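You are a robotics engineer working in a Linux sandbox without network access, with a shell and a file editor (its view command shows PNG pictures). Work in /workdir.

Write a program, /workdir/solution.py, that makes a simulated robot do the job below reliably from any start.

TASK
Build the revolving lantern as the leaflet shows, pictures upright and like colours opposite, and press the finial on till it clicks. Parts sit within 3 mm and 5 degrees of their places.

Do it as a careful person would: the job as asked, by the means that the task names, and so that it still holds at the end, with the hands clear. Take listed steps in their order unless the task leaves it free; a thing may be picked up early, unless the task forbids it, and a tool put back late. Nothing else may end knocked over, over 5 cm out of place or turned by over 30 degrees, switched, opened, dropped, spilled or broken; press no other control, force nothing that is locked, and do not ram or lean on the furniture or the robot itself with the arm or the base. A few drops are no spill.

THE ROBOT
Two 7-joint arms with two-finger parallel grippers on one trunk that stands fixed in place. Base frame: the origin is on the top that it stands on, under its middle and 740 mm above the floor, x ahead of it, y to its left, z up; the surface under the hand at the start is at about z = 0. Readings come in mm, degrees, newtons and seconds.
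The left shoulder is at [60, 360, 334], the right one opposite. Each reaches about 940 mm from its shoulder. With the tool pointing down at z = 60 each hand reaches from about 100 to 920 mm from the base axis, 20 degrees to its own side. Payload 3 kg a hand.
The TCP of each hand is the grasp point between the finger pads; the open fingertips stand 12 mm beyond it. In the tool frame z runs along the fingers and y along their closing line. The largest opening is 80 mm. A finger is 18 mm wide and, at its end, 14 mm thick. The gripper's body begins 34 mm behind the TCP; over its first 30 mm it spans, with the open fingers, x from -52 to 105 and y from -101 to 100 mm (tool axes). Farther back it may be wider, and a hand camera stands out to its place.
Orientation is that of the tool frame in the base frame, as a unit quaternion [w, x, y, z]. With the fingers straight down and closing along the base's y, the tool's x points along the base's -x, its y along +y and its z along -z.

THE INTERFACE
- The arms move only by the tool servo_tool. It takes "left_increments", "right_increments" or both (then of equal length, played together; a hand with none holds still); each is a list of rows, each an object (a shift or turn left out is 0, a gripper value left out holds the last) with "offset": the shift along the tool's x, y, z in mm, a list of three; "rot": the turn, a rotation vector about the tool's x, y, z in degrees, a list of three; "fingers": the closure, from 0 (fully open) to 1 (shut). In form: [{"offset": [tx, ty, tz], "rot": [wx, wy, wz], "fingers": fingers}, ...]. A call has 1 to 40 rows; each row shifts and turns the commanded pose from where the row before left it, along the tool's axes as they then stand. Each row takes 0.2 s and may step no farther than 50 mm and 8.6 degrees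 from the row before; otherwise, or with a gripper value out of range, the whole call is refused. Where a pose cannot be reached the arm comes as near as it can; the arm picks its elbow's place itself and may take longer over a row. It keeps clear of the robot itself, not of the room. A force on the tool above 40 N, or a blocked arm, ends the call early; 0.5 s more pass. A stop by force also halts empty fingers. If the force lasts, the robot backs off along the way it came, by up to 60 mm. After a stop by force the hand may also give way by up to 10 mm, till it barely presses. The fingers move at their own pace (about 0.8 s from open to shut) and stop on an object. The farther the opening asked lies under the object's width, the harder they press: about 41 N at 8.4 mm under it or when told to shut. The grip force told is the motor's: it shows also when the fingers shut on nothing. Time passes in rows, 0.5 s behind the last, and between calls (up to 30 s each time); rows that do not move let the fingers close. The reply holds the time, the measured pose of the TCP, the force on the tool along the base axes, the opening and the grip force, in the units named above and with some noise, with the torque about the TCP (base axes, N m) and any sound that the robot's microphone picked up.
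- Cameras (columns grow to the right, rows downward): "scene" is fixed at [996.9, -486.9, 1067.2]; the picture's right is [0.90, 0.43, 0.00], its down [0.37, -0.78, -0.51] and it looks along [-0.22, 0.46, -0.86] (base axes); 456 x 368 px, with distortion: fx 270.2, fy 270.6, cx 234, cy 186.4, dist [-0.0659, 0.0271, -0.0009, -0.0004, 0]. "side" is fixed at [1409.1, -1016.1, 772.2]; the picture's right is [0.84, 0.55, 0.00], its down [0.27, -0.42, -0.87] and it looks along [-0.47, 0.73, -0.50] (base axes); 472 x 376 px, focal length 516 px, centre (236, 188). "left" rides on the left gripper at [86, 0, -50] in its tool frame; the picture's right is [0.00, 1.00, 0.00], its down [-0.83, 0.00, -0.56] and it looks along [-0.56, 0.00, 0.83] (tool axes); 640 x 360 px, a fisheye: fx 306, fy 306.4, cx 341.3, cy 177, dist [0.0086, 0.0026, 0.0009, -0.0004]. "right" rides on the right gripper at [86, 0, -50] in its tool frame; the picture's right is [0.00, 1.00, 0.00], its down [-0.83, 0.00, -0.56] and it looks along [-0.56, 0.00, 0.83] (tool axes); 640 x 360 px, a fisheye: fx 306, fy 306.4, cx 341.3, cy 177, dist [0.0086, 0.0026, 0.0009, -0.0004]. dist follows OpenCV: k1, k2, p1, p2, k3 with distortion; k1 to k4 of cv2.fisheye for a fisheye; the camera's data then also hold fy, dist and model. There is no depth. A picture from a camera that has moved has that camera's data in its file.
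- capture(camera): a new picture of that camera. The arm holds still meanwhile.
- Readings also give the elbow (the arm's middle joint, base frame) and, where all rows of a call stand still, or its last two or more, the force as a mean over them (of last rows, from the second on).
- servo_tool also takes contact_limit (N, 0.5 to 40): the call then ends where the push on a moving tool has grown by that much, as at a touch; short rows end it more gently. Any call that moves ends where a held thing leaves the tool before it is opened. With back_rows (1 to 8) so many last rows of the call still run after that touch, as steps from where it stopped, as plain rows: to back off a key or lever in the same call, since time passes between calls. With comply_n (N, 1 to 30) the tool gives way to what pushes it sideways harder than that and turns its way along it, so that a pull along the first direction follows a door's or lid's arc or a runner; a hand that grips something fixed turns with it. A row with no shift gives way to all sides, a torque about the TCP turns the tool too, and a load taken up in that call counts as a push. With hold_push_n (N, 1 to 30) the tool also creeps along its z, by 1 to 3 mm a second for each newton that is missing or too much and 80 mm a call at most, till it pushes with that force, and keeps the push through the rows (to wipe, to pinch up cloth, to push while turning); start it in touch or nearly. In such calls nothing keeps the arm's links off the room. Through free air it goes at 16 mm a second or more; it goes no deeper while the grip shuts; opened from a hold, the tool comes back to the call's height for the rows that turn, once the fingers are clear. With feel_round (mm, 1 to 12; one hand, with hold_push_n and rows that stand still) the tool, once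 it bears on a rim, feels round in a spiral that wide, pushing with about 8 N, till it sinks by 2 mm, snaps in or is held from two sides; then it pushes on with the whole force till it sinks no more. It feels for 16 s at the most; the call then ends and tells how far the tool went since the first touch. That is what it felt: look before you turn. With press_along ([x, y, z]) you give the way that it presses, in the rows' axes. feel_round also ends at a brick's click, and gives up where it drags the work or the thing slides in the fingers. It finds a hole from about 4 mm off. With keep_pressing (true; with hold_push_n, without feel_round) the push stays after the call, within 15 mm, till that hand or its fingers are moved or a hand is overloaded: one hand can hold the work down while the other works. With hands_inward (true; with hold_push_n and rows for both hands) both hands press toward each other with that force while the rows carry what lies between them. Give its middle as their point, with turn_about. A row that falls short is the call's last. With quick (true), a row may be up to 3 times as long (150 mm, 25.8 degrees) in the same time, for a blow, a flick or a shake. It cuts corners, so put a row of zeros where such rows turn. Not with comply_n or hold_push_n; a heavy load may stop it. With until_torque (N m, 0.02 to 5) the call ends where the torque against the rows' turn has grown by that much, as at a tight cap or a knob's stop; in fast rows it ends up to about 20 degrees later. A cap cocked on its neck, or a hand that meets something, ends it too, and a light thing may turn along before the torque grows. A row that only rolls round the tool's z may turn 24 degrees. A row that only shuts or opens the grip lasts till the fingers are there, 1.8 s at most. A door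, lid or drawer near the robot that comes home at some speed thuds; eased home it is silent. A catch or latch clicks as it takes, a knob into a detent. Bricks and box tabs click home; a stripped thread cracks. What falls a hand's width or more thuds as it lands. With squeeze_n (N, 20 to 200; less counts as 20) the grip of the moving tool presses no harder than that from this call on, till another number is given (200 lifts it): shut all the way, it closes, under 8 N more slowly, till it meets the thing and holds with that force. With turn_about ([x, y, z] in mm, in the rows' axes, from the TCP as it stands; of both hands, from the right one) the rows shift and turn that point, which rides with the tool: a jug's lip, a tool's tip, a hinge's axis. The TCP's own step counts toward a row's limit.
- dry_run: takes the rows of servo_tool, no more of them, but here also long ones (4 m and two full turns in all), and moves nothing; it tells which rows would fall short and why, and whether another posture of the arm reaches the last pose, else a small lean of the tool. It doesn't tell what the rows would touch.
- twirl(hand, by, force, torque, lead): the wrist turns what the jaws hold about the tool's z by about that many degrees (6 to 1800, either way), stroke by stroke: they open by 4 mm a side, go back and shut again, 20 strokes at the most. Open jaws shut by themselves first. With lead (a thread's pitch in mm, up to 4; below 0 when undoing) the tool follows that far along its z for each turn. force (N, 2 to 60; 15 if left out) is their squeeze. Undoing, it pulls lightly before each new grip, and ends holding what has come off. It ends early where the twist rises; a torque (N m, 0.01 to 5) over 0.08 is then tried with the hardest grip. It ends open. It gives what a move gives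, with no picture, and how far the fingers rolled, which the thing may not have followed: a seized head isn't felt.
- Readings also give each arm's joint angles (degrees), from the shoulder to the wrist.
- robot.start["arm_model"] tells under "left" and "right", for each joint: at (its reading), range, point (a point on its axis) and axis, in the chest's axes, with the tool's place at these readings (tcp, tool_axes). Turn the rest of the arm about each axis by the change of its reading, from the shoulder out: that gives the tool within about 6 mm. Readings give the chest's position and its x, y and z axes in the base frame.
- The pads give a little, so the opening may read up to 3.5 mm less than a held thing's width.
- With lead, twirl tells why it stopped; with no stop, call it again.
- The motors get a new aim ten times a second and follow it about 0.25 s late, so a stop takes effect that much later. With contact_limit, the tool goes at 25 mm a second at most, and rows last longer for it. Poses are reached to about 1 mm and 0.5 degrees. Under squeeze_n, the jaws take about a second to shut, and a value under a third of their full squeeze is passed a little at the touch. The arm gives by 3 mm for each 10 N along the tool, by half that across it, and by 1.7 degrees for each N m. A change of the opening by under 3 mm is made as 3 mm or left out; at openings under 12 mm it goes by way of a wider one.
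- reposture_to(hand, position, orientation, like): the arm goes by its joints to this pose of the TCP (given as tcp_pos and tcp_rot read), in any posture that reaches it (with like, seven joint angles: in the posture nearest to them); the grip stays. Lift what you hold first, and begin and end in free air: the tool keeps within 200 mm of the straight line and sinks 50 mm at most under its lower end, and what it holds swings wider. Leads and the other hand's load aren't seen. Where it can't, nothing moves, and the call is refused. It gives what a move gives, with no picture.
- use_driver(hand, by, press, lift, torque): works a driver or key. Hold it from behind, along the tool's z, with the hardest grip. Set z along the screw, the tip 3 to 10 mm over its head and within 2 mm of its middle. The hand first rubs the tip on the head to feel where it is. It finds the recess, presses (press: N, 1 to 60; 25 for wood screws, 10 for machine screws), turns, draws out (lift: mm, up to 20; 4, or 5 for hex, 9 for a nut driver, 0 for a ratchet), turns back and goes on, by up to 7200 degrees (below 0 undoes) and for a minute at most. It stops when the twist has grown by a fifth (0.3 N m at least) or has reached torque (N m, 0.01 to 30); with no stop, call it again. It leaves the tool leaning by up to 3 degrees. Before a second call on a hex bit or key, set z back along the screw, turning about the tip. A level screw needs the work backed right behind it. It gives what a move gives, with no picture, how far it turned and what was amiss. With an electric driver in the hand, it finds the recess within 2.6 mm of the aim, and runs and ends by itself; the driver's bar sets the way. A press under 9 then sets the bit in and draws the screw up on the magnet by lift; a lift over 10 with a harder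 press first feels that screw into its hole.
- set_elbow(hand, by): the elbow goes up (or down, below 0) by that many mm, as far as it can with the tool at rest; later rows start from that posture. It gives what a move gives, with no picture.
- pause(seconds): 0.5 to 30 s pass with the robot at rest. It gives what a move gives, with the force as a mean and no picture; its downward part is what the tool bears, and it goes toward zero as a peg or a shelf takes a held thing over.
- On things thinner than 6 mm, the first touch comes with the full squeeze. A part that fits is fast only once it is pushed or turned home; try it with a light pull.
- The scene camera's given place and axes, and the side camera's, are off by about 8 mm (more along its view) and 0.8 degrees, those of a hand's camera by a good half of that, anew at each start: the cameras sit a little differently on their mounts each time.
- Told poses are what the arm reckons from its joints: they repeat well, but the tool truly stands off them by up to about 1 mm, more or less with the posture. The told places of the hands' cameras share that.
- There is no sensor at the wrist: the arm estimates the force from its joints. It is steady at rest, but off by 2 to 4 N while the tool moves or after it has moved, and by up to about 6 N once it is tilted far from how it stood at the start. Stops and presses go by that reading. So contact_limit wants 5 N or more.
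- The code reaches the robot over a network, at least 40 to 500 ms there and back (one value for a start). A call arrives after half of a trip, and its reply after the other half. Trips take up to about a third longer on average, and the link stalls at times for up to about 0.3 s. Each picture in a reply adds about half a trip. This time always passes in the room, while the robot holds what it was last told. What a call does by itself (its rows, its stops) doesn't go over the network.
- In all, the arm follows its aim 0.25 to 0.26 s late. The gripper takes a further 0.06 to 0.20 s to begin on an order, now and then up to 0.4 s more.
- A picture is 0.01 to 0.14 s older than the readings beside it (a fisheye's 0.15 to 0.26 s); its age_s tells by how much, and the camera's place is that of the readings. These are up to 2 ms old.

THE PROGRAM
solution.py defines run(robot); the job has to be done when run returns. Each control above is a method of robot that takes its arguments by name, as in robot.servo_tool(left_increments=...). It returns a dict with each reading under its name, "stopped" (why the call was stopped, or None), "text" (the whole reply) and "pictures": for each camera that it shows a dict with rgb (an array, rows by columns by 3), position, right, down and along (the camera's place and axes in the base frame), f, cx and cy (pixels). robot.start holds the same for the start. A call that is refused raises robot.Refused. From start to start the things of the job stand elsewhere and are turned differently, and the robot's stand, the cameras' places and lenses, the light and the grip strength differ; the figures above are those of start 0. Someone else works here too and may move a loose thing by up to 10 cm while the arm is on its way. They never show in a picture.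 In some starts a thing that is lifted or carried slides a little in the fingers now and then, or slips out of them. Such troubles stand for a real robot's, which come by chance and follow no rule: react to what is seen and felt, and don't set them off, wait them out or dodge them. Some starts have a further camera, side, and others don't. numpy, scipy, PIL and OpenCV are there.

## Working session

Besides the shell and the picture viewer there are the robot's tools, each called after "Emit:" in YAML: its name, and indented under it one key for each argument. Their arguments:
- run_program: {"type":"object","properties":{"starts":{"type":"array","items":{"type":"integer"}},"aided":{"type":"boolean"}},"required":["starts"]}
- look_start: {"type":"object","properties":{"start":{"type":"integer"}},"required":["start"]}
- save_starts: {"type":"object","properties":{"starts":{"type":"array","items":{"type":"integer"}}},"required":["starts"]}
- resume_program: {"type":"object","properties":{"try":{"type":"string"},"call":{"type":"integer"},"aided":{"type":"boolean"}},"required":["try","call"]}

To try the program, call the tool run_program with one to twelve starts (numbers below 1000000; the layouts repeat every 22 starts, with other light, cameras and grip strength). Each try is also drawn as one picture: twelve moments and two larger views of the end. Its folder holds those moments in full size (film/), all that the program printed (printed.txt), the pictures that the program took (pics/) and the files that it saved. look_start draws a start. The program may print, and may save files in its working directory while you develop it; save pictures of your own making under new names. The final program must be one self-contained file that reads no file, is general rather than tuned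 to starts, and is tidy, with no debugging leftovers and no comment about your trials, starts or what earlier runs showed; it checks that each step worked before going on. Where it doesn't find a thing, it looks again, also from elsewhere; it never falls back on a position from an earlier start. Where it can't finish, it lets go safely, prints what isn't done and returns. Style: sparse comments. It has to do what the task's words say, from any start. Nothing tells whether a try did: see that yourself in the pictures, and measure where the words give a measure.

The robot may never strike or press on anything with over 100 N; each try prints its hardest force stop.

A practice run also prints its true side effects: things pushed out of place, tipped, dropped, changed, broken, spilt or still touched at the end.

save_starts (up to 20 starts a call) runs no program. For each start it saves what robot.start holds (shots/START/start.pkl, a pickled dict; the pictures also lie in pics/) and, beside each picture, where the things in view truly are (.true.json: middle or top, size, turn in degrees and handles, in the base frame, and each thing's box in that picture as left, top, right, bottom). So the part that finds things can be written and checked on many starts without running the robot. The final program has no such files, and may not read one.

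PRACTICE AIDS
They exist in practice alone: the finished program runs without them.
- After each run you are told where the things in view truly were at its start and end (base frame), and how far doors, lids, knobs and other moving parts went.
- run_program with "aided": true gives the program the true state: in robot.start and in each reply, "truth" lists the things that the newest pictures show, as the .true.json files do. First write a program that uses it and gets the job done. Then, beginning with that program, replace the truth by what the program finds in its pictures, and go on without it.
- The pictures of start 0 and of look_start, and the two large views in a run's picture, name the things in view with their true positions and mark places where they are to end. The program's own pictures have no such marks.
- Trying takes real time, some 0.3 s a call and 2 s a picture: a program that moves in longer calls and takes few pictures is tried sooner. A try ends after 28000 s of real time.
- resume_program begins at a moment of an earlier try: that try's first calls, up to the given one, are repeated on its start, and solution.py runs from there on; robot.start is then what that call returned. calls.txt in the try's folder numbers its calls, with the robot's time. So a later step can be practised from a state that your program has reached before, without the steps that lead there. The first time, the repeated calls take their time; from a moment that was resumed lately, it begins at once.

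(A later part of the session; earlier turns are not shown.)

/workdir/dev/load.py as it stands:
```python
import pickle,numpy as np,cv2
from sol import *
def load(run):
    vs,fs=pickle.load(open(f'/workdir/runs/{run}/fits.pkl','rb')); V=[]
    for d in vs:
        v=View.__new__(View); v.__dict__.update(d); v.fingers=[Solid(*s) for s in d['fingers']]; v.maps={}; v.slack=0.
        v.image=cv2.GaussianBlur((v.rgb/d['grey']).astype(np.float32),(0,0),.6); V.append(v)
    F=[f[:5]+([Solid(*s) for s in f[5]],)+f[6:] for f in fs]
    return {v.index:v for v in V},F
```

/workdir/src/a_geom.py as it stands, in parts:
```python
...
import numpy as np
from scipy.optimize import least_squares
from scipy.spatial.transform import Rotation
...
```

```bash
cd /workdir/dev; sed -i 's/^from scipy.optimize import least_squares/from scipy.linalg import block_diag\nfrom scipy.optimize import least_squares/' ../src/a_geom.py
(python t46.py 048_start64 048_start46 048_start56 048_start61 > /tmp/a.txt &  sleep 2; python t46.py 047_start36 047_start41 047_start52 047_start45 > /tmp/b.txt; wait); cat /tmp/a.txt /tmp/b.txt
```

```text
048_start64 63 rms [0.51, 0.28, 0.47, 0.61, 0.75] min share 0.23
  8 v16 n13 d[-1.3  0.1 -0.7 -0.1] sh 0.78 0.00 0.77 old 0.96 0.75 at [741.6 211.1  -1.4] 65.8
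  736 v126 n23 d[ 1.4 -0.2  0.3 -0.6] sh 0.56 0.00 0.56 old 0.49 0.52 at [737.7  15.2   0.1] -0.6
  875 v150 n23 d[-0.1 -0.4  0.   0. ] sh 0.45 0.00 0.47 old 0.47 0.46 at [738.1  16.4  -0.6] 0.1
  889 v152 n23 d[ 3.2  0.7 -3.1 -4.4] sh 0.43 0.00 0.45 old 0.62 0.17 at [738.1  16.6  -0.6] 0.2
  903 v154 n23 d[ 1.   1.8 -1.  -1.7] sh 0.23 0.00 0.16 old 0.88 0.14 at [735.2  15.8   2.5] 4.7
  917 v156 n23 d[-0. -0.  0. -0.] sh 0.27 0.00 0.13 old 0.89 0.09 at [734.6  13.8   3.6] 6.5
  931 v158 n23 d[ 0.  0.  0. -0.] sh 0.25 0.00 0.10 old 0.85 0.10 at [734.6  13.7   3.6] 6.5
048_start46 56 rms [0.21, 0.09, 0.17, 0.07, 0.8] min share 0.62

048_start56 57 rms [0.34, 0.19, 0.2, 0.21, 0.83] min share 0.57
  848 v139 n20 d[-2.3 -1.   0.2 -1.6] sh 0.64 0.00 0.63 old 0.69 0.58 at [630.3 -16.7 132.8] 6.4
048_start61 57 rms [0.22, 0.34, 0.22, 0.18, 0.78] min share 0.52
  839 v139 n20 d[ 0.4 -2.1 -0.1 -1.3] sh 0.59 0.00 0.53 old 0.74 0.42 at [687.   18.4 132.9] -10.1
047_start36 60 rms [0.47, 0.21, 0.23, 0.16, 0.83] min share 0.56
  11 v18 n13 d[-1.5 -0.   0.6  0. ] sh 0.92 0.00 0.89 old 0.99 0.92 at [729.3 151.2   0.4] 93.7
  702 v112 n23 d[ 0.1 -1.  -0.  -0.2] sh 0.79 0.00 0.82 old 0.84 0.81 at [697.8 -56.   -0.1] 79.9
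  1068 v167 n6 d[-3.  -0.2  0.4  0.1] sh 0.69 0.00 0.74 old 0.72 0.74 at [700.2 -58.9 131.2] 79.9
  1082 v169 n6 d[-0.8  0.   1.1 -0. ] sh 0.56 0.00 0.75 old 0.33 0.75 at [700.1 -56.6 132.1] 79.8
047_start41 68 rms [0.67, 0.39, 0.47, 0.43, 0.77] min share 0.4
  59 v25 n7 d[ 0.   0.2  1.  -0. ] sh 0.94 0.00 0.94 old 0.97 0.93 at [793.5 110.9  -0.1] 4.0
  749 v124 n23 d[0.3 0.  1.2 0.1] sh 0.78 0.00 0.73 old 0.90 0.74 at [792.1 110.    0.7] 3.3
  1033 v159 n23 d[ 2.  -0.7  0.  -0.7] sh 0.76 0.00 0.74 old 0.93 0.72 at [792.4 111.    0.4] 3.0
  1056 v164 n31 d[-1.6  0.8  2.3  0. ] sh 0.58 0.00 0.59 old 0.81 0.60 at [791.  110.    1.1] 3.0
  1114 v177 n6 d[ 3.9  0.5  0.2 -0.2] sh 0.51 0.00 0.70 old 0.53 0.69 at [792.8 112.  132.9] 92.9
  1128 v179 n6 d[ 0.8  0.1  0.1 -0. ] sh 0.40 0.00 0.64 old 0.32 0.65 at [793.1 108.8 133.3] 93.1
  1142 v181 n6 d[ 1.   0.2  0.3 -0.1] sh 0.41 0.00 0.75 old 0.23 0.75 at [792.9 108.9 133.4] 93.0
047_start52 56 rms [0.17, 0.2, 0.21, 0.12, 0.77] min share 0.37
  916 v147 n6 d[ 0.1  0.2  0.6 -0. ] sh 0.40 0.00 0.71 old 0.11 0.71 at [622.1  97.  132.5] 61.7
  930 v149 n6 d[ 0.   0.4  0.5 -0. ] sh 0.37 0.00 0.68 old 0.14 0.68 at [622.   97.  132.4] 61.7
047_start45 52 rms [0.16, 0.37, 0.29, 0.17, 0.77] min share 0.5
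  245 v52 n11 d[ 0.6 -1.3 -1.4  0.1] sh 0.57 0.00 0.81 old 0.37 0.79 at [767.   -8.4  -1.3] 82.8
  451 v83 n23 d[-0.8 -1.2  0.2 -1. ] sh 0.70 0.00 0.62 old 0.92 0.60 at [726.5   4.8   0.4] 75.4
```

```bash
cd /workdir/dev; sed -n 20,95p ../src/a_geom.py; cat mock.py mk.sh
```

```text
class Refusal(Failed):
    """The robot would not make a move."""


class NoWay(Failed):
    """No clear way leads to a pose."""


class Lost(Failed):
    """A thing was searched for in vain."""


class Missing(Failed):
    """A thing is not where it should be."""

    def __init__(self, name, how='is not where it was'):
        super().__init__(f'the {kind_of(name)} {how}')
        self.name = name


# ---------------------------------------------------------------- poses

def pose(x=0., y=0., z=0., yaw=0., pitch=0., roll=0.):
    T = np.eye(4)
    T[:3, :3] = Rotation.from_euler('ZYX', [yaw, pitch, roll], degrees=True).as_matrix()
    T[:3, 3] = x, y, z
    return T


def twist(d):
    T = np.eye(4)
    T[:3, :3] = Rotation.from_rotvec(d[3:], degrees=True).as_matrix()
    T[:3, 3] = d[:3]
    return T


def moved(T, shift):
    T = np.array(T)
    T[..., :3, 3] += shift
    return T


def apply(T, points):
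    return np.asarray(points, float) @ T[:3, :3].T + T[:3, 3]


def inv(T):
    return np.linalg.inv(T)


def unit(v):
    return v / (np.linalg.norm(v, axis=-1, keepdims=True) + 1e-12)


def dot(a, b):
    return (a * b).sum(-1)


def yaw_of(T):
    return np.degrees(np.arctan2(T[1, 0], T[0, 0]))


def lean_of(T):
    return np.degrees(np.arccos(np.clip(T[2, 2], -1, 1)))


def rotvec(R):
    return Rotation.from_matrix(R).as_rotvec(degrees=True)


def tool_pose(point, heading, tilt=0., spin=0.):
    """Fingers leaning by tilt toward heading; with no spin the camera rides on the upper side."""
    return pose(*point, heading, 180 - tilt) @ pose(yaw=180 + spin)
# kinematic dry run of the whole plan, no pictures
import build,sys
build.load('/workdir/dev/hooks.py')
from data import *
import sol,time
from feas2 import scene
LOG=[]
sol.log=lambda *a: LOG.append(' '.join(map(str,a)))
sol.checkpoint=lambda *a: None
def clutter(s):
    fn=rundir(s)+'/clutter.pkl'
    if not os.path.exists(fn): pickle.dump([tuple(c) for c in Maps(survey(s),scene(s).solids(),(500,920),(-560,560)).clutter()],open(fn,'wb'))
    return [Solid(*c) for c in pickle.load(open(fn,'rb'))]
class Rob:
    class Refused(Exception): pass
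class Mock(Builder):
    def __init__(self,s):
        r=Rob(); r.start=pickle.load(open(f'/workdir/shots/{s%22}/start.pkl','rb')); super().__init__(r); self.scene=scene(s%22)
        if s>=22:
            g=np.random.default_rng(s)
            for _ in range(200):
                n=LOOSE[g.integers(8)]; d=np.r_[g.uniform(-70,70,2),0]; T=moved(self.scene.poses[n],d)
                b=cover(solids_of(n,T))
                if 480<b[:,0].min() and b[:,0].max()<925 and clearances(self.scene.solids([n]+self.scene.riders(n)),b).min()>12: self.scene.move(n,T); LOG.append(f'MOVED {n} {d}'); break
        self.q={h:self.posture(h,*PARKING) for h in HANDS}; self.g=dict.fromkeys(HANDS,80.); self.homes=dict(self.scene.poses)
        P=sorted(self.parts('panel'),key=lambda n:self.scene.poses[n][0,3]); self.yellow={P[1],P[3]}; self.n=0; self.clutter=clutter(s%22); self.room=(99,)
    def tool(self,h): return self.arms[h].frames(self.q[h])[0,7]
    def joints(self,h): return self.q[h]
    def gap(self,h): return self.g[h]
    def call(self,control,**k):
        self.n+=1
        if control=='reposture_to': self.q[k['hand']]=self.arms[k['hand']].from_readings(k['like'])
    def glide(self,h,T,*a,**k):
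        self.n+=1; q=self.arms[h].follow(self.q[h][None],T[None],6)[0]
        if np.isnan(q[0]): LOG.append(f'SHORTFALL {h} {T[:3,3]}'); raise Failed('falls short')
        self.q[h]=q; c=clearances(self.scene.solids(),self.arms[h].balls(q)).min(); self.room=min(self.room,(round(float(c)),LOG[-1][:18]))
    def fingers(self,h,g,**k): self.g[h]=g or (14 if self.loads[OTHER[h]] else HANDLING[kind_of(self.target)].width)
    def grasp(self,g): self.target=g.name; super().grasp(g)
    def locate(self,*a): pass
    def look(self,*a,**k): pass
    def measure_load(self,*a): pass
    def force(self,h): return 0
    def seek(self,*a): pass
    def check(self,*a): pass
    def find_finial(self,*a): pass
    def press(self,*a): self.clicked=True
    def sight(self,h,*a,**k): return self.loads[h[0]].in_hand
if __name__=='__main__':
  for s in map(int,sys.argv[1:]):
    LOG.clear(); b=Mock(s); t=time.time(); end='ok'
    try: b.build(); b.withdraw()
    except Failed as e: end=f'FAILED {e}'
    open(f'/tmp/mock{s}.txt','w').write('\n'.join(LOG))
    out=[]
    for l in LOG:
        w=l.split()
        if w[0]=='JOB': out.append(f'{w[1][:2]}{w[2][0]}{w[6]}:{w[4].lstrip("0")}')
        elif w[0] in('DRAG','STROKE','TROUBLE','SHORTFALL','MOVED'): out.append('<'+' '.join(w if w[0]!='STROKE' else [w[0],w[2][:4]]+w[-4:])[:60]+'>')
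        elif w[0]=='RAKE': out.append(f'<RAKE {w[1]} {float(w[2]):.2f}>')
        elif w[:2]==['NOTE','witness']: out.append('w'+w[2].lstrip('0'))
        elif w[0]=='ROUTE' and (w[2]!='25' or int(w[3])>3): out.append(f'[m{w[2]}/{w[3]}]')
        elif w[0]=='carry': out.append(f'<c{w[2][0]}{w[3]}>')
        elif w[0]=='FINIAL': out.append(f'F{w[1][1:]}/{w[2][1:]}')
    print(s,end,b.room,f'{time.time()-t:.0f}s',' '.join(out),flush=True)
#!/bin/bash
export OMP_NUM_THREADS=1 OPENBLAS_NUM_THREADS=1; cd /workdir/dev; a=(); b=(); i=0
for s in "$@"; do if (( i++ % 2 )); then b+=($s); else a+=($s); fi; done
python mock.py ${a[@]} > /tmp/a.txt 2>&1 & sleep 2; python mock.py ${b[@]} > /tmp/b.txt 2>&1; wait; cat /tmp/a.txt /tmp/b.txt | sort -n -s
```

```bash
cd /workdir; wc -l src/*.py; ls dev; cat src/a_geom.py src/b_arm.py
```

```text
   92 src/a_geom.py
  167 src/b_arm.py
   67 src/c_parts.py
  116 src/d_view.py
   96 src/e_find.py
  148 src/f_fit.py
   81 src/f_mounts.py
   93 src/g_scene.py
  105 src/h_plan.py
  170 src/i_body.py
  334 src/j_build.py
  411 src/k_builder.py
   13 src/l_run.py
 1893 total
build.py
cp.py
data.py
det.py
det2.py
det3.py
det4.py
dims.py
draw.py
e1.py
e10.py
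e11.py
e12.py
e13.py
e14.py
e15.py
e16.py
e2.py
e3.py
e4.py
e5.py
e6.py
e7.py
e8.py
e9.py
est.py
ev.sh
exp.py
feas.py
feas2.py
feas3.py
feas4.py
feas5.py
fv.py
hooks.py
kin.py
lg.sh
lib0.py
load.py
m1.py
m2.py
m3.py
m4.py
m5.py
m6.py
m7.py
meas.py
mk.sh
mock.py
montage.py
par.sh
plan1.py
res.py
show.py
st.py
sub.py
t1.py
t10.py
t11.py
t12.py
t13.py
t14.py
t15.py
t16.py
t17.py
t18.py
t2.py
t3.py
t4.py
t40.py
t41.py
t42.py
t43.py
t44.py
t45.py
t46.py
t5.py
t6.py
t7.py
t8.py
t9.py
tab.py
tab2.py
top.py
vis.py
world0.py
x1.py
x2.py
x3.py
x4.py
x5.py
x6.py
x7.py
"""Builds the revolving lantern with two arms and their hand cameras (mm, degrees, base frame)."""
import itertools
from collections import namedtuple

import cv2
import numpy as np
from scipy.linalg import block_diag
from scipy.optimize import least_squares
from scipy.spatial.transform import Rotation

HANDS = ('right', 'left')
OTHER = {'right': 'left', 'left': 'right'}
UP = np.array([0., 0., 1.])


class Failed(Exception):
    """A step could not be done."""


class Refusal(Failed):
    """The robot would not make a move."""


class NoWay(Failed):
    """No clear way leads to a pose."""


class Lost(Failed):
    """A thing was searched for in vain."""


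class Missing(Failed):
    """A thing is not where it should be."""

    def __init__(self, name, how='is not where it was'):
        super().__init__(f'the {kind_of(name)} {how}')
        self.name = name


# ---------------------------------------------------------------- poses

def pose(x=0., y=0., z=0., yaw=0., pitch=0., roll=0.):
    T = np.eye(4)
    T[:3, :3] = Rotation.from_euler('ZYX', [yaw, pitch, roll], degrees=True).as_matrix()
    T[:3, 3] = x, y, z
    return T


def twist(d):
    T = np.eye(4)
    T[:3, :3] = Rotation.from_rotvec(d[3:], degrees=True).as_matrix()
    T[:3, 3] = d[:3]
    return T


def moved(T, shift):
    T = np.array(T)
    T[..., :3, 3] += shift
    return T


def apply(T, points):
    return np.asarray(points, float) @ T[:3, :3].T + T[:3, 3]


def inv(T):
    return np.linalg.inv(T)


def unit(v):
    return v / (np.linalg.norm(v, axis=-1, keepdims=True) + 1e-12)


def dot(a, b):
    return (a * b).sum(-1)


def yaw_of(T):
    return np.degrees(np.arctan2(T[1, 0], T[0, 0]))


def lean_of(T):
    return np.degrees(np.arccos(np.clip(T[2, 2], -1, 1)))


def rotvec(R):
    return Rotation.from_matrix(R).as_rotvec(degrees=True)


def tool_pose(point, heading, tilt=0., spin=0.):
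    """Fingers leaning by tilt toward heading; with no spin the camera rides on the upper side."""
    return pose(*point, heading, 180 - tilt) @ pose(yaw=180 + spin)


# ---------------------------------------------------------------- arm model

LINKS = ((0, 0, 0), (0, 0, -90), (0, 316, 90), (82.5, 0, 90), (-82.5, 384, -90), (0, 0, 90), (88, 0, 90))
TOOL_LENGTH = 207.
STRAIGHT_ELBOW = np.arctan2(82.5, 316) + np.arctan2(82.5, 384)


class Arm:
    def __init__(self, hand, chest):
        self.hand = hand
        s = self.side = 1 if hand == 'right' else -1
        self.shoulder = np.array(chest, float) + [60, -360 * s, 0]
        self.signs = np.array([s, 1, s, -1, s, -1, s])
        self.zero = np.array([0, 0, 0, 0, 0, 180, 0])
        self.low = np.radians([-156, -92, -156, -166, -156, 10, -45 * s - 154])
        self.high = np.radians([156, 92, 156, -35, 156, 200, -45 * s + 154])
        # Balls (x, y, z, radius) that cover the links, by the frame that they ride on.
        self.link_balls = {
            2: [(0, 0, -190, 75), (0, 0, -100, 75), (40, 0, -20, 85)],
            3: [(0, 0, 45, 75), (0, 0, -45, 75), (-70, 50, 0, 78)],
            4: [(0, 0, -275, 64), (0, 0, -228, 64), (0, 60 * s, -185, 44), (0, 80 * s, -150, 37),
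                (0, 85 * s, -120, 36), (0, 85 * s, -90, 37), (0, 85 * s, -55, 44), (0, 82 * s, 0, 57),
                (0, 38 * s, 0, 57), (0, -6 * s, 0, 57)],
            7: [(0, 0, -228, 54), (0, 0, -190, 54)]}
        body = [(x, y, -46, 15) for x in (-11, 11) for y in np.linspace(-90, 90, 13)]
        body += [(0, y, -70, 27) for y in np.linspace(-79, 79, 9)]
        body += [(0, y, -90, 28) for y in np.linspace(-77, 77, 7)]
        body += [(x, y, -62, 18) for x in (-16, 16) for y in (-30, -10, 10, 30)]
        body += [(-42, y, z, 14) for y in (-8, 8) for z in (-53, -71)]
        body += [(x, y, z, 15) for x in (85, 100) for y in (-7, 7) for z in (-58, -73)]
        body += [(40, 0, -88, 20), (62, 0, -80, 20), (0, 0, -128, 50), (0, 0, -155, 50),
                 (0, -68 * s, -134, 33), (0, 65 * s, -120, 18), (0, 90 * s, -120, 18)]
        self.body_balls = np.array(body, float)

    def from_readings(self, angles):
        return np.radians(self.zero + self.signs * np.array(angles, float))

    def to_readings(self, q):
        return ((np.degrees(q) - self.zero) * self.signs).tolist()

    def frames(self, q):
        q = np.atleast_2d(q)
        T, out = moved(np.eye(4), self.shoulder), []
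        for (a, d, alpha), angle in zip(LINKS, q.T):
            turn = np.tile(np.eye(4), (len(q), 1, 1))
            turn[:, 0, 0] = turn[:, 1, 1] = np.cos(angle)
            turn[:, 1, 0] = np.sin(angle)
            turn[:, 0, 1] = -turn[:, 1, 0]
            turn[:, 2, 3] = d
            T = T @ pose(a, roll=alpha) @ turn
            out.append(T)
        return np.stack(out + [T @ pose(z=TOOL_LENGTH, yaw=180)], 1)

    def allows(self, q):
        return ((q > self.low) & (q < self.high)).all(-1)

    def may_reach(self, T):
        flange = T[:, :3, 3] - TOOL_LENGTH * T[:, :3, 2] - self.shoulder
        along = dot(flange, T[:, :3, 2])
        return np.hypot(np.sqrt(np.abs(dot(flange, flange) - along**2)) - 88, along) < 718

    def solve(self, T, swivel):
        """Joints for tool poses T with the elbow swung sideways by swivel; nan where out of reach."""
        upper, fore = np.hypot(316, 82.5), np.hypot(384, 82.5)
        axis = T[:, :3, 2]
        flange = T[:, :3, 3] - TOOL_LENGTH * axis - self.shoulder
        forearm = unit(flange) - .5 * UP
        swivel = np.radians(swivel)[:, None]
        for _ in range(12):
            wrist = flange - 88 * unit(forearm - dot(forearm, axis)[:, None] * axis)
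            d = np.linalg.norm(wrist, axis=1, keepdims=True)
            u = wrist / d
            across = unit(np.cross(UP, u))
            v = np.cos(swivel) * np.cross(u, across) + np.sin(swivel) * across
            rise = np.arccos(np.clip((upper**2 + d**2 - fore**2) / (2 * upper * d), -1, 1)) + np.arctan2(82.5, 316)
            fall = np.arccos(np.clip((fore**2 + d**2 - upper**2) / (2 * fore * d), -1, 1)) + np.arctan2(82.5, 384)
            forearm = np.cos(fall) * u - np.sin(fall) * v
        z3, x3 = np.cos(rise) * u + np.sin(rise) * v, np.sin(rise) * u - np.cos(rise) * v
        back = np.where(dot(z3[:, :2], u[:, :2]) < 0, -1, 1)
        q = np.zeros((len(T), 7))
        q[:, 0] = np.arctan2(back * z3[:, 1], back * z3[:, 0])
        q[:, 1] = back * np.arccos(z3[:, 2])
        local = np.einsum('nji,nj->ni', self.frames(q)[:, 2, :3, :3], x3)
        q[:, 2] = np.arctan2(local[:, 1], local[:, 0])
        q[:, 3] = -(rise + fall)[:, 0]
        R = self.frames(q)[:, 3, :3, :3].transpose(0, 2, 1) @ T[:, :3, :3]
        q[:, 4] = np.arctan2(-R[:, 2, 2], R[:, 0, 2])
        q[:, 5] = np.arccos(np.clip(-R[:, 1, 2], -1, 1))
        middle = (self.low[6] + self.high[6]) / 2
        q[:, 6] = (np.arctan2(R[:, 1, 1], -R[:, 1, 0]) - middle + np.pi) % (2 * np.pi) - np.pi + middle
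        miss = np.linalg.norm(self.frames(q)[:, 7, :3, 3] - T[:, :3, 3], axis=1)
        q[(miss > .5) | ~self.allows(q)] = np.nan
        return q

    def follow(self, q, T, steps):
        """Joints after a straight servo move from q to the tool poses T; nan where it falls short."""
        lost = np.isnan(q[:, 0])
        q = np.where(lost[:, None], (self.low + self.high) / 2, q)
        for left in list(range(steps, 0, -1)) + [1]:
            F = self.frames(q)
            axes, tcp = F[:, :7, :3, 2], F[:, 7, :3, 3]
            J = np.concatenate([np.cross(axes, tcp[:, None] - F[:, :7, :3, 3]) / 300, axes], 2)
            turn = np.radians(rotvec(T[:, :3, :3] @ F[:, 7, :3, :3].transpose(0, 2, 1)))
            error = np.hstack([(T[:, :3, 3] - tcp) / 300, turn])[..., None] / left
            q = q + (J @ np.linalg.solve(J.transpose(0, 2, 1) @ J + 1e-5 * np.eye(6), error))[..., 0]
            lost |= ~self.allows(q)
        q[lost | (np.abs(error).max((1, 2)) > .02)] = np.nan
        return q

    def hand_balls(self, gap):
        rows = [(x, 7, z, 6.5) for x in (-3, 3) for z in (5.5, -3)] + [(0, 11, -14, 10), (0, 15, -26, 11)]
        fingers = [(x, s * (gap / 2 + y), z, r) for x, y, z, r in rows for s in (-1, 1)]
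        return np.vstack([fingers, self.body_balls])

    def balls(self, q, tool_balls=None):
        F = self.frames(q)
        parts = list(self.link_balls.items()) + ([] if tool_balls is None else [(7, tool_balls)])
        return np.concatenate([placed_balls(F[:, i], np.array(b, float)) for i, b in parts], 1)


def placed_balls(T, balls):
    centres = balls[:, :3] @ T[:, :3, :3].transpose(0, 2, 1) + T[:, None, :3, 3]
    return np.concatenate([centres, np.broadcast_to(balls[:, 3:], centres.shape[:2] + (1,))], 2)


Solid = namedtuple('Solid', 'form pose half paint')


def clearances(solids, balls, cap=60.):
    """Gap between each ball (x, y, z, radius) and the nearest solid."""
    flat = np.ascontiguousarray(balls.reshape(-1, 4).T, np.float32)
    best = np.full(flat.shape[1], cap, np.float32)
    low, high = (flat[:3] - flat[3]).min(1, initial=1e6) - cap, (flat[:3] + flat[3]).max(1, initial=-1e6) + cap
    for s in solids:
        R, origin = s.pose[:3, :3].astype(np.float32), s.pose[:3, 3:].astype(np.float32)
        extent = np.abs(R) @ s.half
        if (origin[:, 0] + extent < low).any() or (origin[:, 0] - extent > high).any():
            continue
        d = np.abs(R.T @ (flat[:3] - origin)) - s.half[:, None].astype(np.float32)
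        near = np.flatnonzero(np.maximum(np.maximum(d[0], d[1]), d[2]) - flat[3] < best)
        r = 0 if s.form == 'box' else s.half[0]
        x, y, z = d[0, near] + r, d[1, near] + r, d[2, near]
        side = np.hypot(np.maximum(x, 0), np.maximum(y, 0)) + np.minimum(np.maximum(x, y), 0) - r
        full = np.hypot(np.maximum(side, 0), np.maximum(z, 0)) + np.minimum(np.maximum(side, z), 0)
        if s.form == 'ball':
            full = np.sqrt(x * x + y * y + (z + r)**2) - r
        best[near] = np.minimum(best[near], full - flat[3, near])
    return best.reshape(balls.shape[:-1])


def cast(solids, eye, rays):
    """Distance along each ray to each solid; inf where it misses."""
    out = np.full((len(solids), len(rays)), np.inf)
    for row, s in zip(out, solids):
        o, d = (eye - s.pose[:3, 3]) @ s.pose[:3, :3], rays @ s.pose[:3, :3] + 1e-12
        enter, leave = ((-np.sign(d) * s.half - o) / d).max(1), ((np.sign(d) * s.half - o) / d).min(1)
        if s.form != 'box':
            n = 2 if s.form == 'rod' else 3
            a, b = dot(d[:, :n], d[:, :n]), d[:, :n] @ o[:n]
            root = b * b - a * (o[:n] @ o[:n] - s.half[0]**2)
            half = np.sign(root) * np.sqrt(np.abs(root))
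            enter, leave = np.maximum(enter, (-b - half) / a), np.minimum(leave, (-b + half) / a)
        hit = (enter < leave) & (enter > 0)
        row[hit] = enter[hit]
    return out
```

```bash
cd /workdir; cat src/c_parts.py src/d_view.py src/e_find.py
```

```text
# ---------------------------------------------------------------- parts

def box(hx, hy, z0, z1, x=0., y=0., paint=None):
    return Solid('box', pose(x, y, (z0 + z1) / 2), np.array([hx, hy, (z1 - z0) / 2]), paint)


def rod(r, z0, z1, paint=None):
    return box(r, r, z0, z1, paint=paint)._replace(form='rod')


def ball(r, z, paint=None):
    return box(r, r, z - r, z + r, paint=paint)._replace(form='ball')


def slope(x0, z0, x1, z1, half_width, paint=None):
    T = pose((x0 + x1) / 2, 0, (z0 + z1) / 2, pitch=np.degrees(np.arctan2(x1 - x0, z1 - z0)))
    return Solid('box', T, np.array([2, half_width, np.hypot(x1 - x0, z1 - z0) / 2]), paint)


CORNERS = ((53, 53), (-53, 53), (-53, -53), (53, -53))
POST_SLOTS = (-40, 0, 40, 80)
PANEL_SLOTS = (-55.5, -18.5, 18.5, 55.5)

# A part has its origin in the middle of its lowest face; the outlines of painted solids are looked for.
SHAPES = {
    'base': [box(70, 70, 0, 18, paint='lacquer'), rod(24.5, 18, 21.8, 'lacquer'), rod(24.5, 21.8, 22, 'gold')]
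    + [box(4.5, 4.5, 18, 18.05, x, y, 'dark') for x, y in CORNERS],
    'light': [rod(20, 0, 16.5), rod(20, 16.5, 18, 'ivory'), rod(3.3, 18, 18.05, 'dark')],
    'spindle': [rod(3, 0, 81, 'wood'), rod(7, 12, 27, 'wood')],
    'drum': [rod(34, 0, 54), rod(33, 54, 54.1, 'fan'), rod(7, 54, 72, 'red')],
    'post': [box(4, 4, 5, 127, paint='wood'), box(3, 3, 1, 131, paint='vague'), box(2, 2, 0, 132, paint='wood'),
             box(7.8, 7.8, 11, 121, paint='wood')],
    'panel': [box(48, 2, 0, 109, paint='print'), box(48, 2, 108.9, 109.05, paint='red')],
    'frame': [box(70, 16.85, 0, 12, 0, s, 'lacquer') for s in (-53.15, 53.15)]
    + [box(16.85, 70, 0, 12, s, 0, 'lacquer') for s in (-53.15, 53.15)]
    + [box(4.8, 4.8, 12, 12.05, x, y, 'dark') for x, y in CORNERS],
    'roof': [box(35, 35, 0, 10), box(63, 63, 10, 12.8, paint='green'), box(50, 50, 12, 19, paint='vague'),
             box(31, 31, 19, 29, paint='vague'), box(15, 15, 29, 37, paint='vague'),
             box(13, 13, 35.5, 53, paint='maroon'), rod(2.9, 53, 59, 'gold'), rod(2.9, 59, 61, 'vague')],
    'finial': [ball(9.6, 9.65, 'wood'), ball(6.1, 22.7, 'wood'), rod(9.1, 0, 2.5, 'wood'), rod(10.2, 3, 10, 'wood')],
    'post stand': [box(100, 30, 0, 18, paint='wood')],
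    'panel stand': [box(45, 75, 0, 26, paint='wood')],
    'unknown': [box(260, 1200, 0, 270, 700)],
    'leaflet': [slope(95, 1, -55, 264, 210, 'paper'), slope(-94, 0, -57, 262, 128),
                box(96, 210, 0, 4, paint='paper')],
}
# Flat marks that are looked for as well.
MARKS = {'panel': [mark for y in (-2, 2) for s in (-1, 1) for mark in (
             box(0, 0, 5.2, 103.8, 40.7 * s, y, 'line'), box(40.7, 0, *[54.5 + 49.3 * s] * 2, 0, y, 'line'))],
         'roof': [mark for a in (-13, 13) for b in (-6.1, 0, 6.1) for mark in (
             box(.05, 1.2, 39.1, 49.1, a, b, 'slit'), box(1.2, .05, 39.1, 49.1, b, a, 'slit'))],
         'finial': [rod(3.2, -.05, 0, 'black')]}
LOOKS = {kind: shape + MARKS.get(kind, []) for kind, shape in SHAPES.items()}


def kind_of(name):
    return name.split('#')[0]


def placed(T, solids):
    return [s._replace(pose=T @ s.pose) for s in solids]


def solids_of(name, T):
    return placed(T, SHAPES[kind_of(name)])


# ---------------------------------------------------------------- pictures

def ramp(x, start, end):
    return np.clip((x - start) / (end - start), 0, 1)


def likeness(paint, rgb):
    """How well colours, given relative to the table's grey, match a paint (0 to 1)."""
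    r, g, b = np.moveaxis(np.maximum(rgb, .05), -1, 0)
    warm, blue, bright = np.log(r / g), np.log(b / g), np.maximum(r, g)
    if paint in ('red', 'lacquer'):
        return ramp(warm, .4, .75) * ramp(blue, -.35, -.2) * ramp(bright, .3, .45)
    if paint == 'maroon':
        return ramp(warm, .14, .32) * ramp(blue, -.25, -.14)
    if paint == 'slit':
        return ramp(warm, .36, .18)
    if paint == 'green':
        return ramp(warm, -.15, -.35)
    if paint in ('wood', 'gold', 'fan'):
        return ramp(blue, -.1, -.22) * ramp(warm, 0, .08) * ramp(warm, .8, .55)
    if paint == 'cream':
        return ramp(bright, 1.15, 1.4) * ramp(blue, -.02, -.06) * ramp(warm, .2, .1)
    if paint == 'ivory':
        return ramp(blue, -.04, -.09) * ramp(warm, .18, .11) * ramp(bright, .5, .7)
    if paint == 'colour':
        return ramp(np.hypot(warm, blue), .2, .3)
    if paint == 'white':
        return ramp(np.minimum(g, b), .85, 1.3)
    if paint == 'dark':
        return ramp(bright, .95, .65)
    if paint == 'black':
        return ramp(bright, .6, .35)
    if paint == 'print':
        return np.maximum(ramp(warm, .25, .4), ramp(blue, -.5, -.65))
    return ramp(np.hypot(warm, blue), .2, .1) * ramp(bright, .5, .7)


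def finger_boxes(gap):
    return [s for y in (-1, 1) for s in (box(9.5, 8, -8, 13, 0, y * (gap / 2 + 7.5)),
                                         box(11, 14, -36, -8, 0, y * (gap / 2 + 15)))]


class View:
    """A picture from a hand's fisheye camera."""

    def __init__(self, picture, hand, tool, gap):
        self.hand, self.tool, self.rgb = hand, tool, picture['rgb']
        self.told = np.eye(4)
        self.told[:3, :3] = Rotation.from_matrix(
            np.array([picture['right'], picture['down'], picture['along']], float).T).as_matrix()
        self.told[:3, 3] = picture['position']
        self.pose, self.slack = self.told, 0.
        self.focal = np.array([picture['f'], picture.get('fy', picture['f'])])
        self.centre = np.array([picture['cx'], picture['cy']])
        self.lens = np.r_[picture['dist'][3::-1], 1]
        self.size = np.array(self.rgb.shape[1::-1])
        self.fingers = placed(tool, finger_boxes(gap))
        self.image, self.maps = None, {}

    @property
    def eye(self):
        return self.pose[:3, 3]

    def project(self, points):
        X = (points - self.eye) @ self.pose[:3, :3]
        r = np.hypot(X[..., 0], X[..., 1]) + 1e-9
        angle = np.minimum(np.arctan2(r, X[..., 2]), 1.5)
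        return X[..., :2] * (angle * np.polyval(self.lens, angle**2) / r)[..., None] * self.focal + self.centre

    def local_rays(self, pixels):
        x = (pixels - self.centre) / self.focal
        angle = radius = np.linalg.norm(x, axis=-1) + 1e-9
        for _ in range(4):
            angle = radius / np.polyval(self.lens, angle**2)
        return np.concatenate([x * (np.sin(angle) / radius)[..., None], np.cos(angle)[..., None]], -1)

    def rays(self, pixels):
        return self.local_rays(pixels) @ self.pose[:3, :3].T

    def shows(self, pixels, margin=3):
        inside = ((pixels > margin) & (pixels < self.size - 1 - margin)).all(-1)
        return inside & (np.linalg.norm((pixels - self.centre) / self.focal, axis=-1) < 1.04)

    def sees(self, points, solids=(), slack=3.):
        distance = np.linalg.norm(points - self.eye, axis=1)
        first = cast(self.fingers + list(solids), self.eye, unit(points - self.eye)).min(0)
        return self.shows(self.project(points)) & (first > distance - slack)

    def read(self, image, pixels):
        pixels = pixels.astype(np.float32)
        return cv2.remap(image, pixels[..., 0], pixels[..., 1], cv2.INTER_LINEAR, borderMode=cv2.BORDER_REPLICATE)

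    def colours(self, points):
        return self.read(self.image, self.project(points)[None])[0]

    def balance(self, grey):
        """Scales the colours by the table's grey, or by the one given if too little of the table shows."""
        table = grid(np.arange(660, 930, 10), np.arange(-550, 450, 10), [0])
        pixels = self.project(table)
        seen = self.read(self.rgb, pixels[None])[0][self.sees(table)].astype(float)
        seen = seen[np.ptp(seen, axis=1) < .2 * seen.max(1)]
        if len(seen) > 150:
            grey = np.median(seen, 0)
        self.image = cv2.GaussianBlur((self.rgb / grey).astype(np.float32), (0, 0), .6)
        return grey

    def map(self, paint):
        if paint not in self.maps:
            self.maps[paint] = likeness(paint, self.image).astype(np.float32)
        return self.maps[paint]


def grid(*axes):
    return np.array(list(itertools.product(*axes)), float)


# ---------------------------------------------------------------- finding parts

def spots(paint, weight, z, points):
    return [(paint, z, x, y, weight / len(points)) for x, y in points]


def circle(r, n=12, x=0.):
    a = np.arange(n) * 2 * np.pi / n
    return np.c_[x + r * np.cos(a), r * np.sin(a)]


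def outline(hx, hy, n=5):
    t = np.linspace(-.85, .85, n)
    return np.vstack([grid(t * hx, (-hy, hy)), grid((-hx, hx), t * hy)])


# Turns to try, and the colours expected (weight over 0) or not (under 0) around a part on the table.
PROBES = {
    'base': (range(0, 90, 5), spots('red', .5, 18, outline(63, 63)) + spots('red', .5, 18, outline(30, 30, 3))
             + spots('red', -.7, 18, outline(82, 82))),
    'frame': (range(0, 90, 5), spots('red', .5, 24, outline(62, 62)) + spots('red', .5, 24, outline(43, 43))
              + spots('red', -.6, 24, outline(82, 82)) + spots('red', -.6, 24, outline(15, 15, 2))),
    'roof': (range(0, 90, 5), spots('green', .7, 12, outline(57, 57)) + spots('red', .3, 54, circle(7, 6))
             + spots('green', -.7, 12, outline(71, 71))),
    'light': ([0], spots('cream', 1, 18, np.vstack([circle(9), circle(16)])) + spots('cream', -1, 18, circle(27))),
    'drum': ([0], spots('fan', .7, 54, circle(24, 17)) + spots('red', .5, 72, circle(3, 4))
             + spots('fan', -.5, 54, circle(41, 17))),
    'finial': (range(0, 360, 15), spots('wood', .5, 10, circle(7, 8)) + spots('wood', .5, 6, circle(3.5, 6, 13))
               + spots('wood', -.8, 10, circle(28, 16, 4)) + spots('wood', -.4, 10, circle(15, 8)[2:7])
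               + spots('red', -1, 10, circle(16, 8, 4)) + spots('green', -1, 10, circle(16, 8, 4))),
    'post stand': (range(0, 360, 3), spots('wood', .7, 18, outline(94, 24, 7))
                   + spots('wood', .3, 120, grid(POST_SLOTS, [0])) + spots('wood', -.7, 18, outline(110, 40, 7))),
    'panel stand': (range(0, 180, 4), spots('print', .4, 110, grid((-40, -20, 0, 20, 40), PANEL_SLOTS))
                    + spots('print', .6, 54, grid((-40, -20, 0, 20, 40), PANEL_SLOTS))
                    + spots('print', -.7, 110, outline(60, 68)) + spots('red', -.5, 18, outline(30, 36))),
    'leaflet': (np.arange(-21, 21.1, 1.5), [p for inset, weight in ((6, .5), (-6, -.5)) for p in
                spots('white', weight, 2, grid([96 - inset], np.linspace(-200, 200, 21)))
                + spots('white', weight, 2, grid(range(-10, 91, 10), (inset - 210, 210 - inset)))]),
}


class Maps:
    """Several views laid over each other on level planes."""
    CELL, MARGIN = 2, 130

    def __init__(self, views, solids, x_range=(440, 960), y_range=(-720, 1000)):
        self.views, self.solids, self.layers, self.planes = views, solids, {}, {}
        self.xs, self.ys = (np.arange(*r, self.CELL, dtype=np.float32) for r in (x_range, y_range))
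        self.depths = []
        for v in views:
            pixels = np.stack(np.meshgrid(*(np.arange(0, n + 4, 4.) for n in v.size)), -1)
            depth = cast(v.fingers + solids, v.eye, v.rays(pixels.reshape(-1, 2))).min(0).reshape(pixels.shape[:2])
            self.depths.append(np.where(v.shows(pixels), np.minimum(depth, 650), 0).astype(np.float32))

    def layer(self, paint, z):
        if z not in self.planes:
            points = np.stack(np.meshgrid(self.xs, self.ys, [z]), -1)[:, :, 0]
            self.planes[z] = []
            for v, depth in zip(self.views, self.depths):
                pixels, distance = v.project(points).astype(np.float32), np.linalg.norm(points - v.eye, axis=-1)
                weight = (v.read(depth, pixels / 4) > distance - 5) * np.minimum(300 / distance, 1)
                self.planes[z].append((pixels, weight.astype(np.float32)))
        if (paint, z) not in self.layers:
            total = sum(v.read(v.map(paint), p) * w for v, (p, w) in zip(self.views, self.planes[z]))
            mean = total / (sum(w for _, w in self.planes[z]) + .1)
            self.layers[paint, z] = np.pad(cv2.GaussianBlur(mean, (0, 0), .8), self.MARGIN)
        return self.layers[paint, z]

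    def clutter(self):
        """Low blocks wherever something coloured shows beside the known things."""
        layer = self.layer('colour', 10)[self.MARGIN:-self.MARGIN, self.MARGIN:-self.MARGIN]
        rows, columns = np.nonzero(cv2.erode(layer, np.ones((3, 3))) > .6)
        points = np.c_[self.xs[columns], self.ys[rows], np.full((len(rows), 2), [10, 0])]
        cells = np.unique(np.rint(points[clearances(self.solids, points) > 9, :2] / 16), axis=0) * 16
        return [box(10, 10, 0, 10, x, y) for x, y in cells]

    def find(self, kind, count=1, apart=40):
        """The best places for a part, as (score, pose on the table)."""
        yaws, probes = PROBES[kind]
        best = np.full((len(self.ys), len(self.xs)), -9, np.float32)
        turn = np.zeros_like(best)
        for yaw in yaws:
            score, R = np.zeros_like(best), pose(yaw=yaw)[:2, :2]
            for paint, z, x, y, weight in probes:
                i, j = np.rint(R @ [x, y] / self.CELL).astype(int) + self.MARGIN
                score = cv2.scaleAdd(self.layer(paint, z)[j:j + len(self.ys), i:i + len(self.xs)], weight, score)
            turn[score > best] = yaw
            best = np.maximum(best, score)
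        found = []
        for _ in range(count):
            j, i = np.unravel_index(best.argmax(), best.shape)
            found.append((float(best[j, i]), pose(self.xs[i], self.ys[j], 0, turn[j, i])))
            best[np.hypot(self.xs - self.xs[i], self.ys[:, None] - self.ys[j]) < apart] = -9
        return found
```

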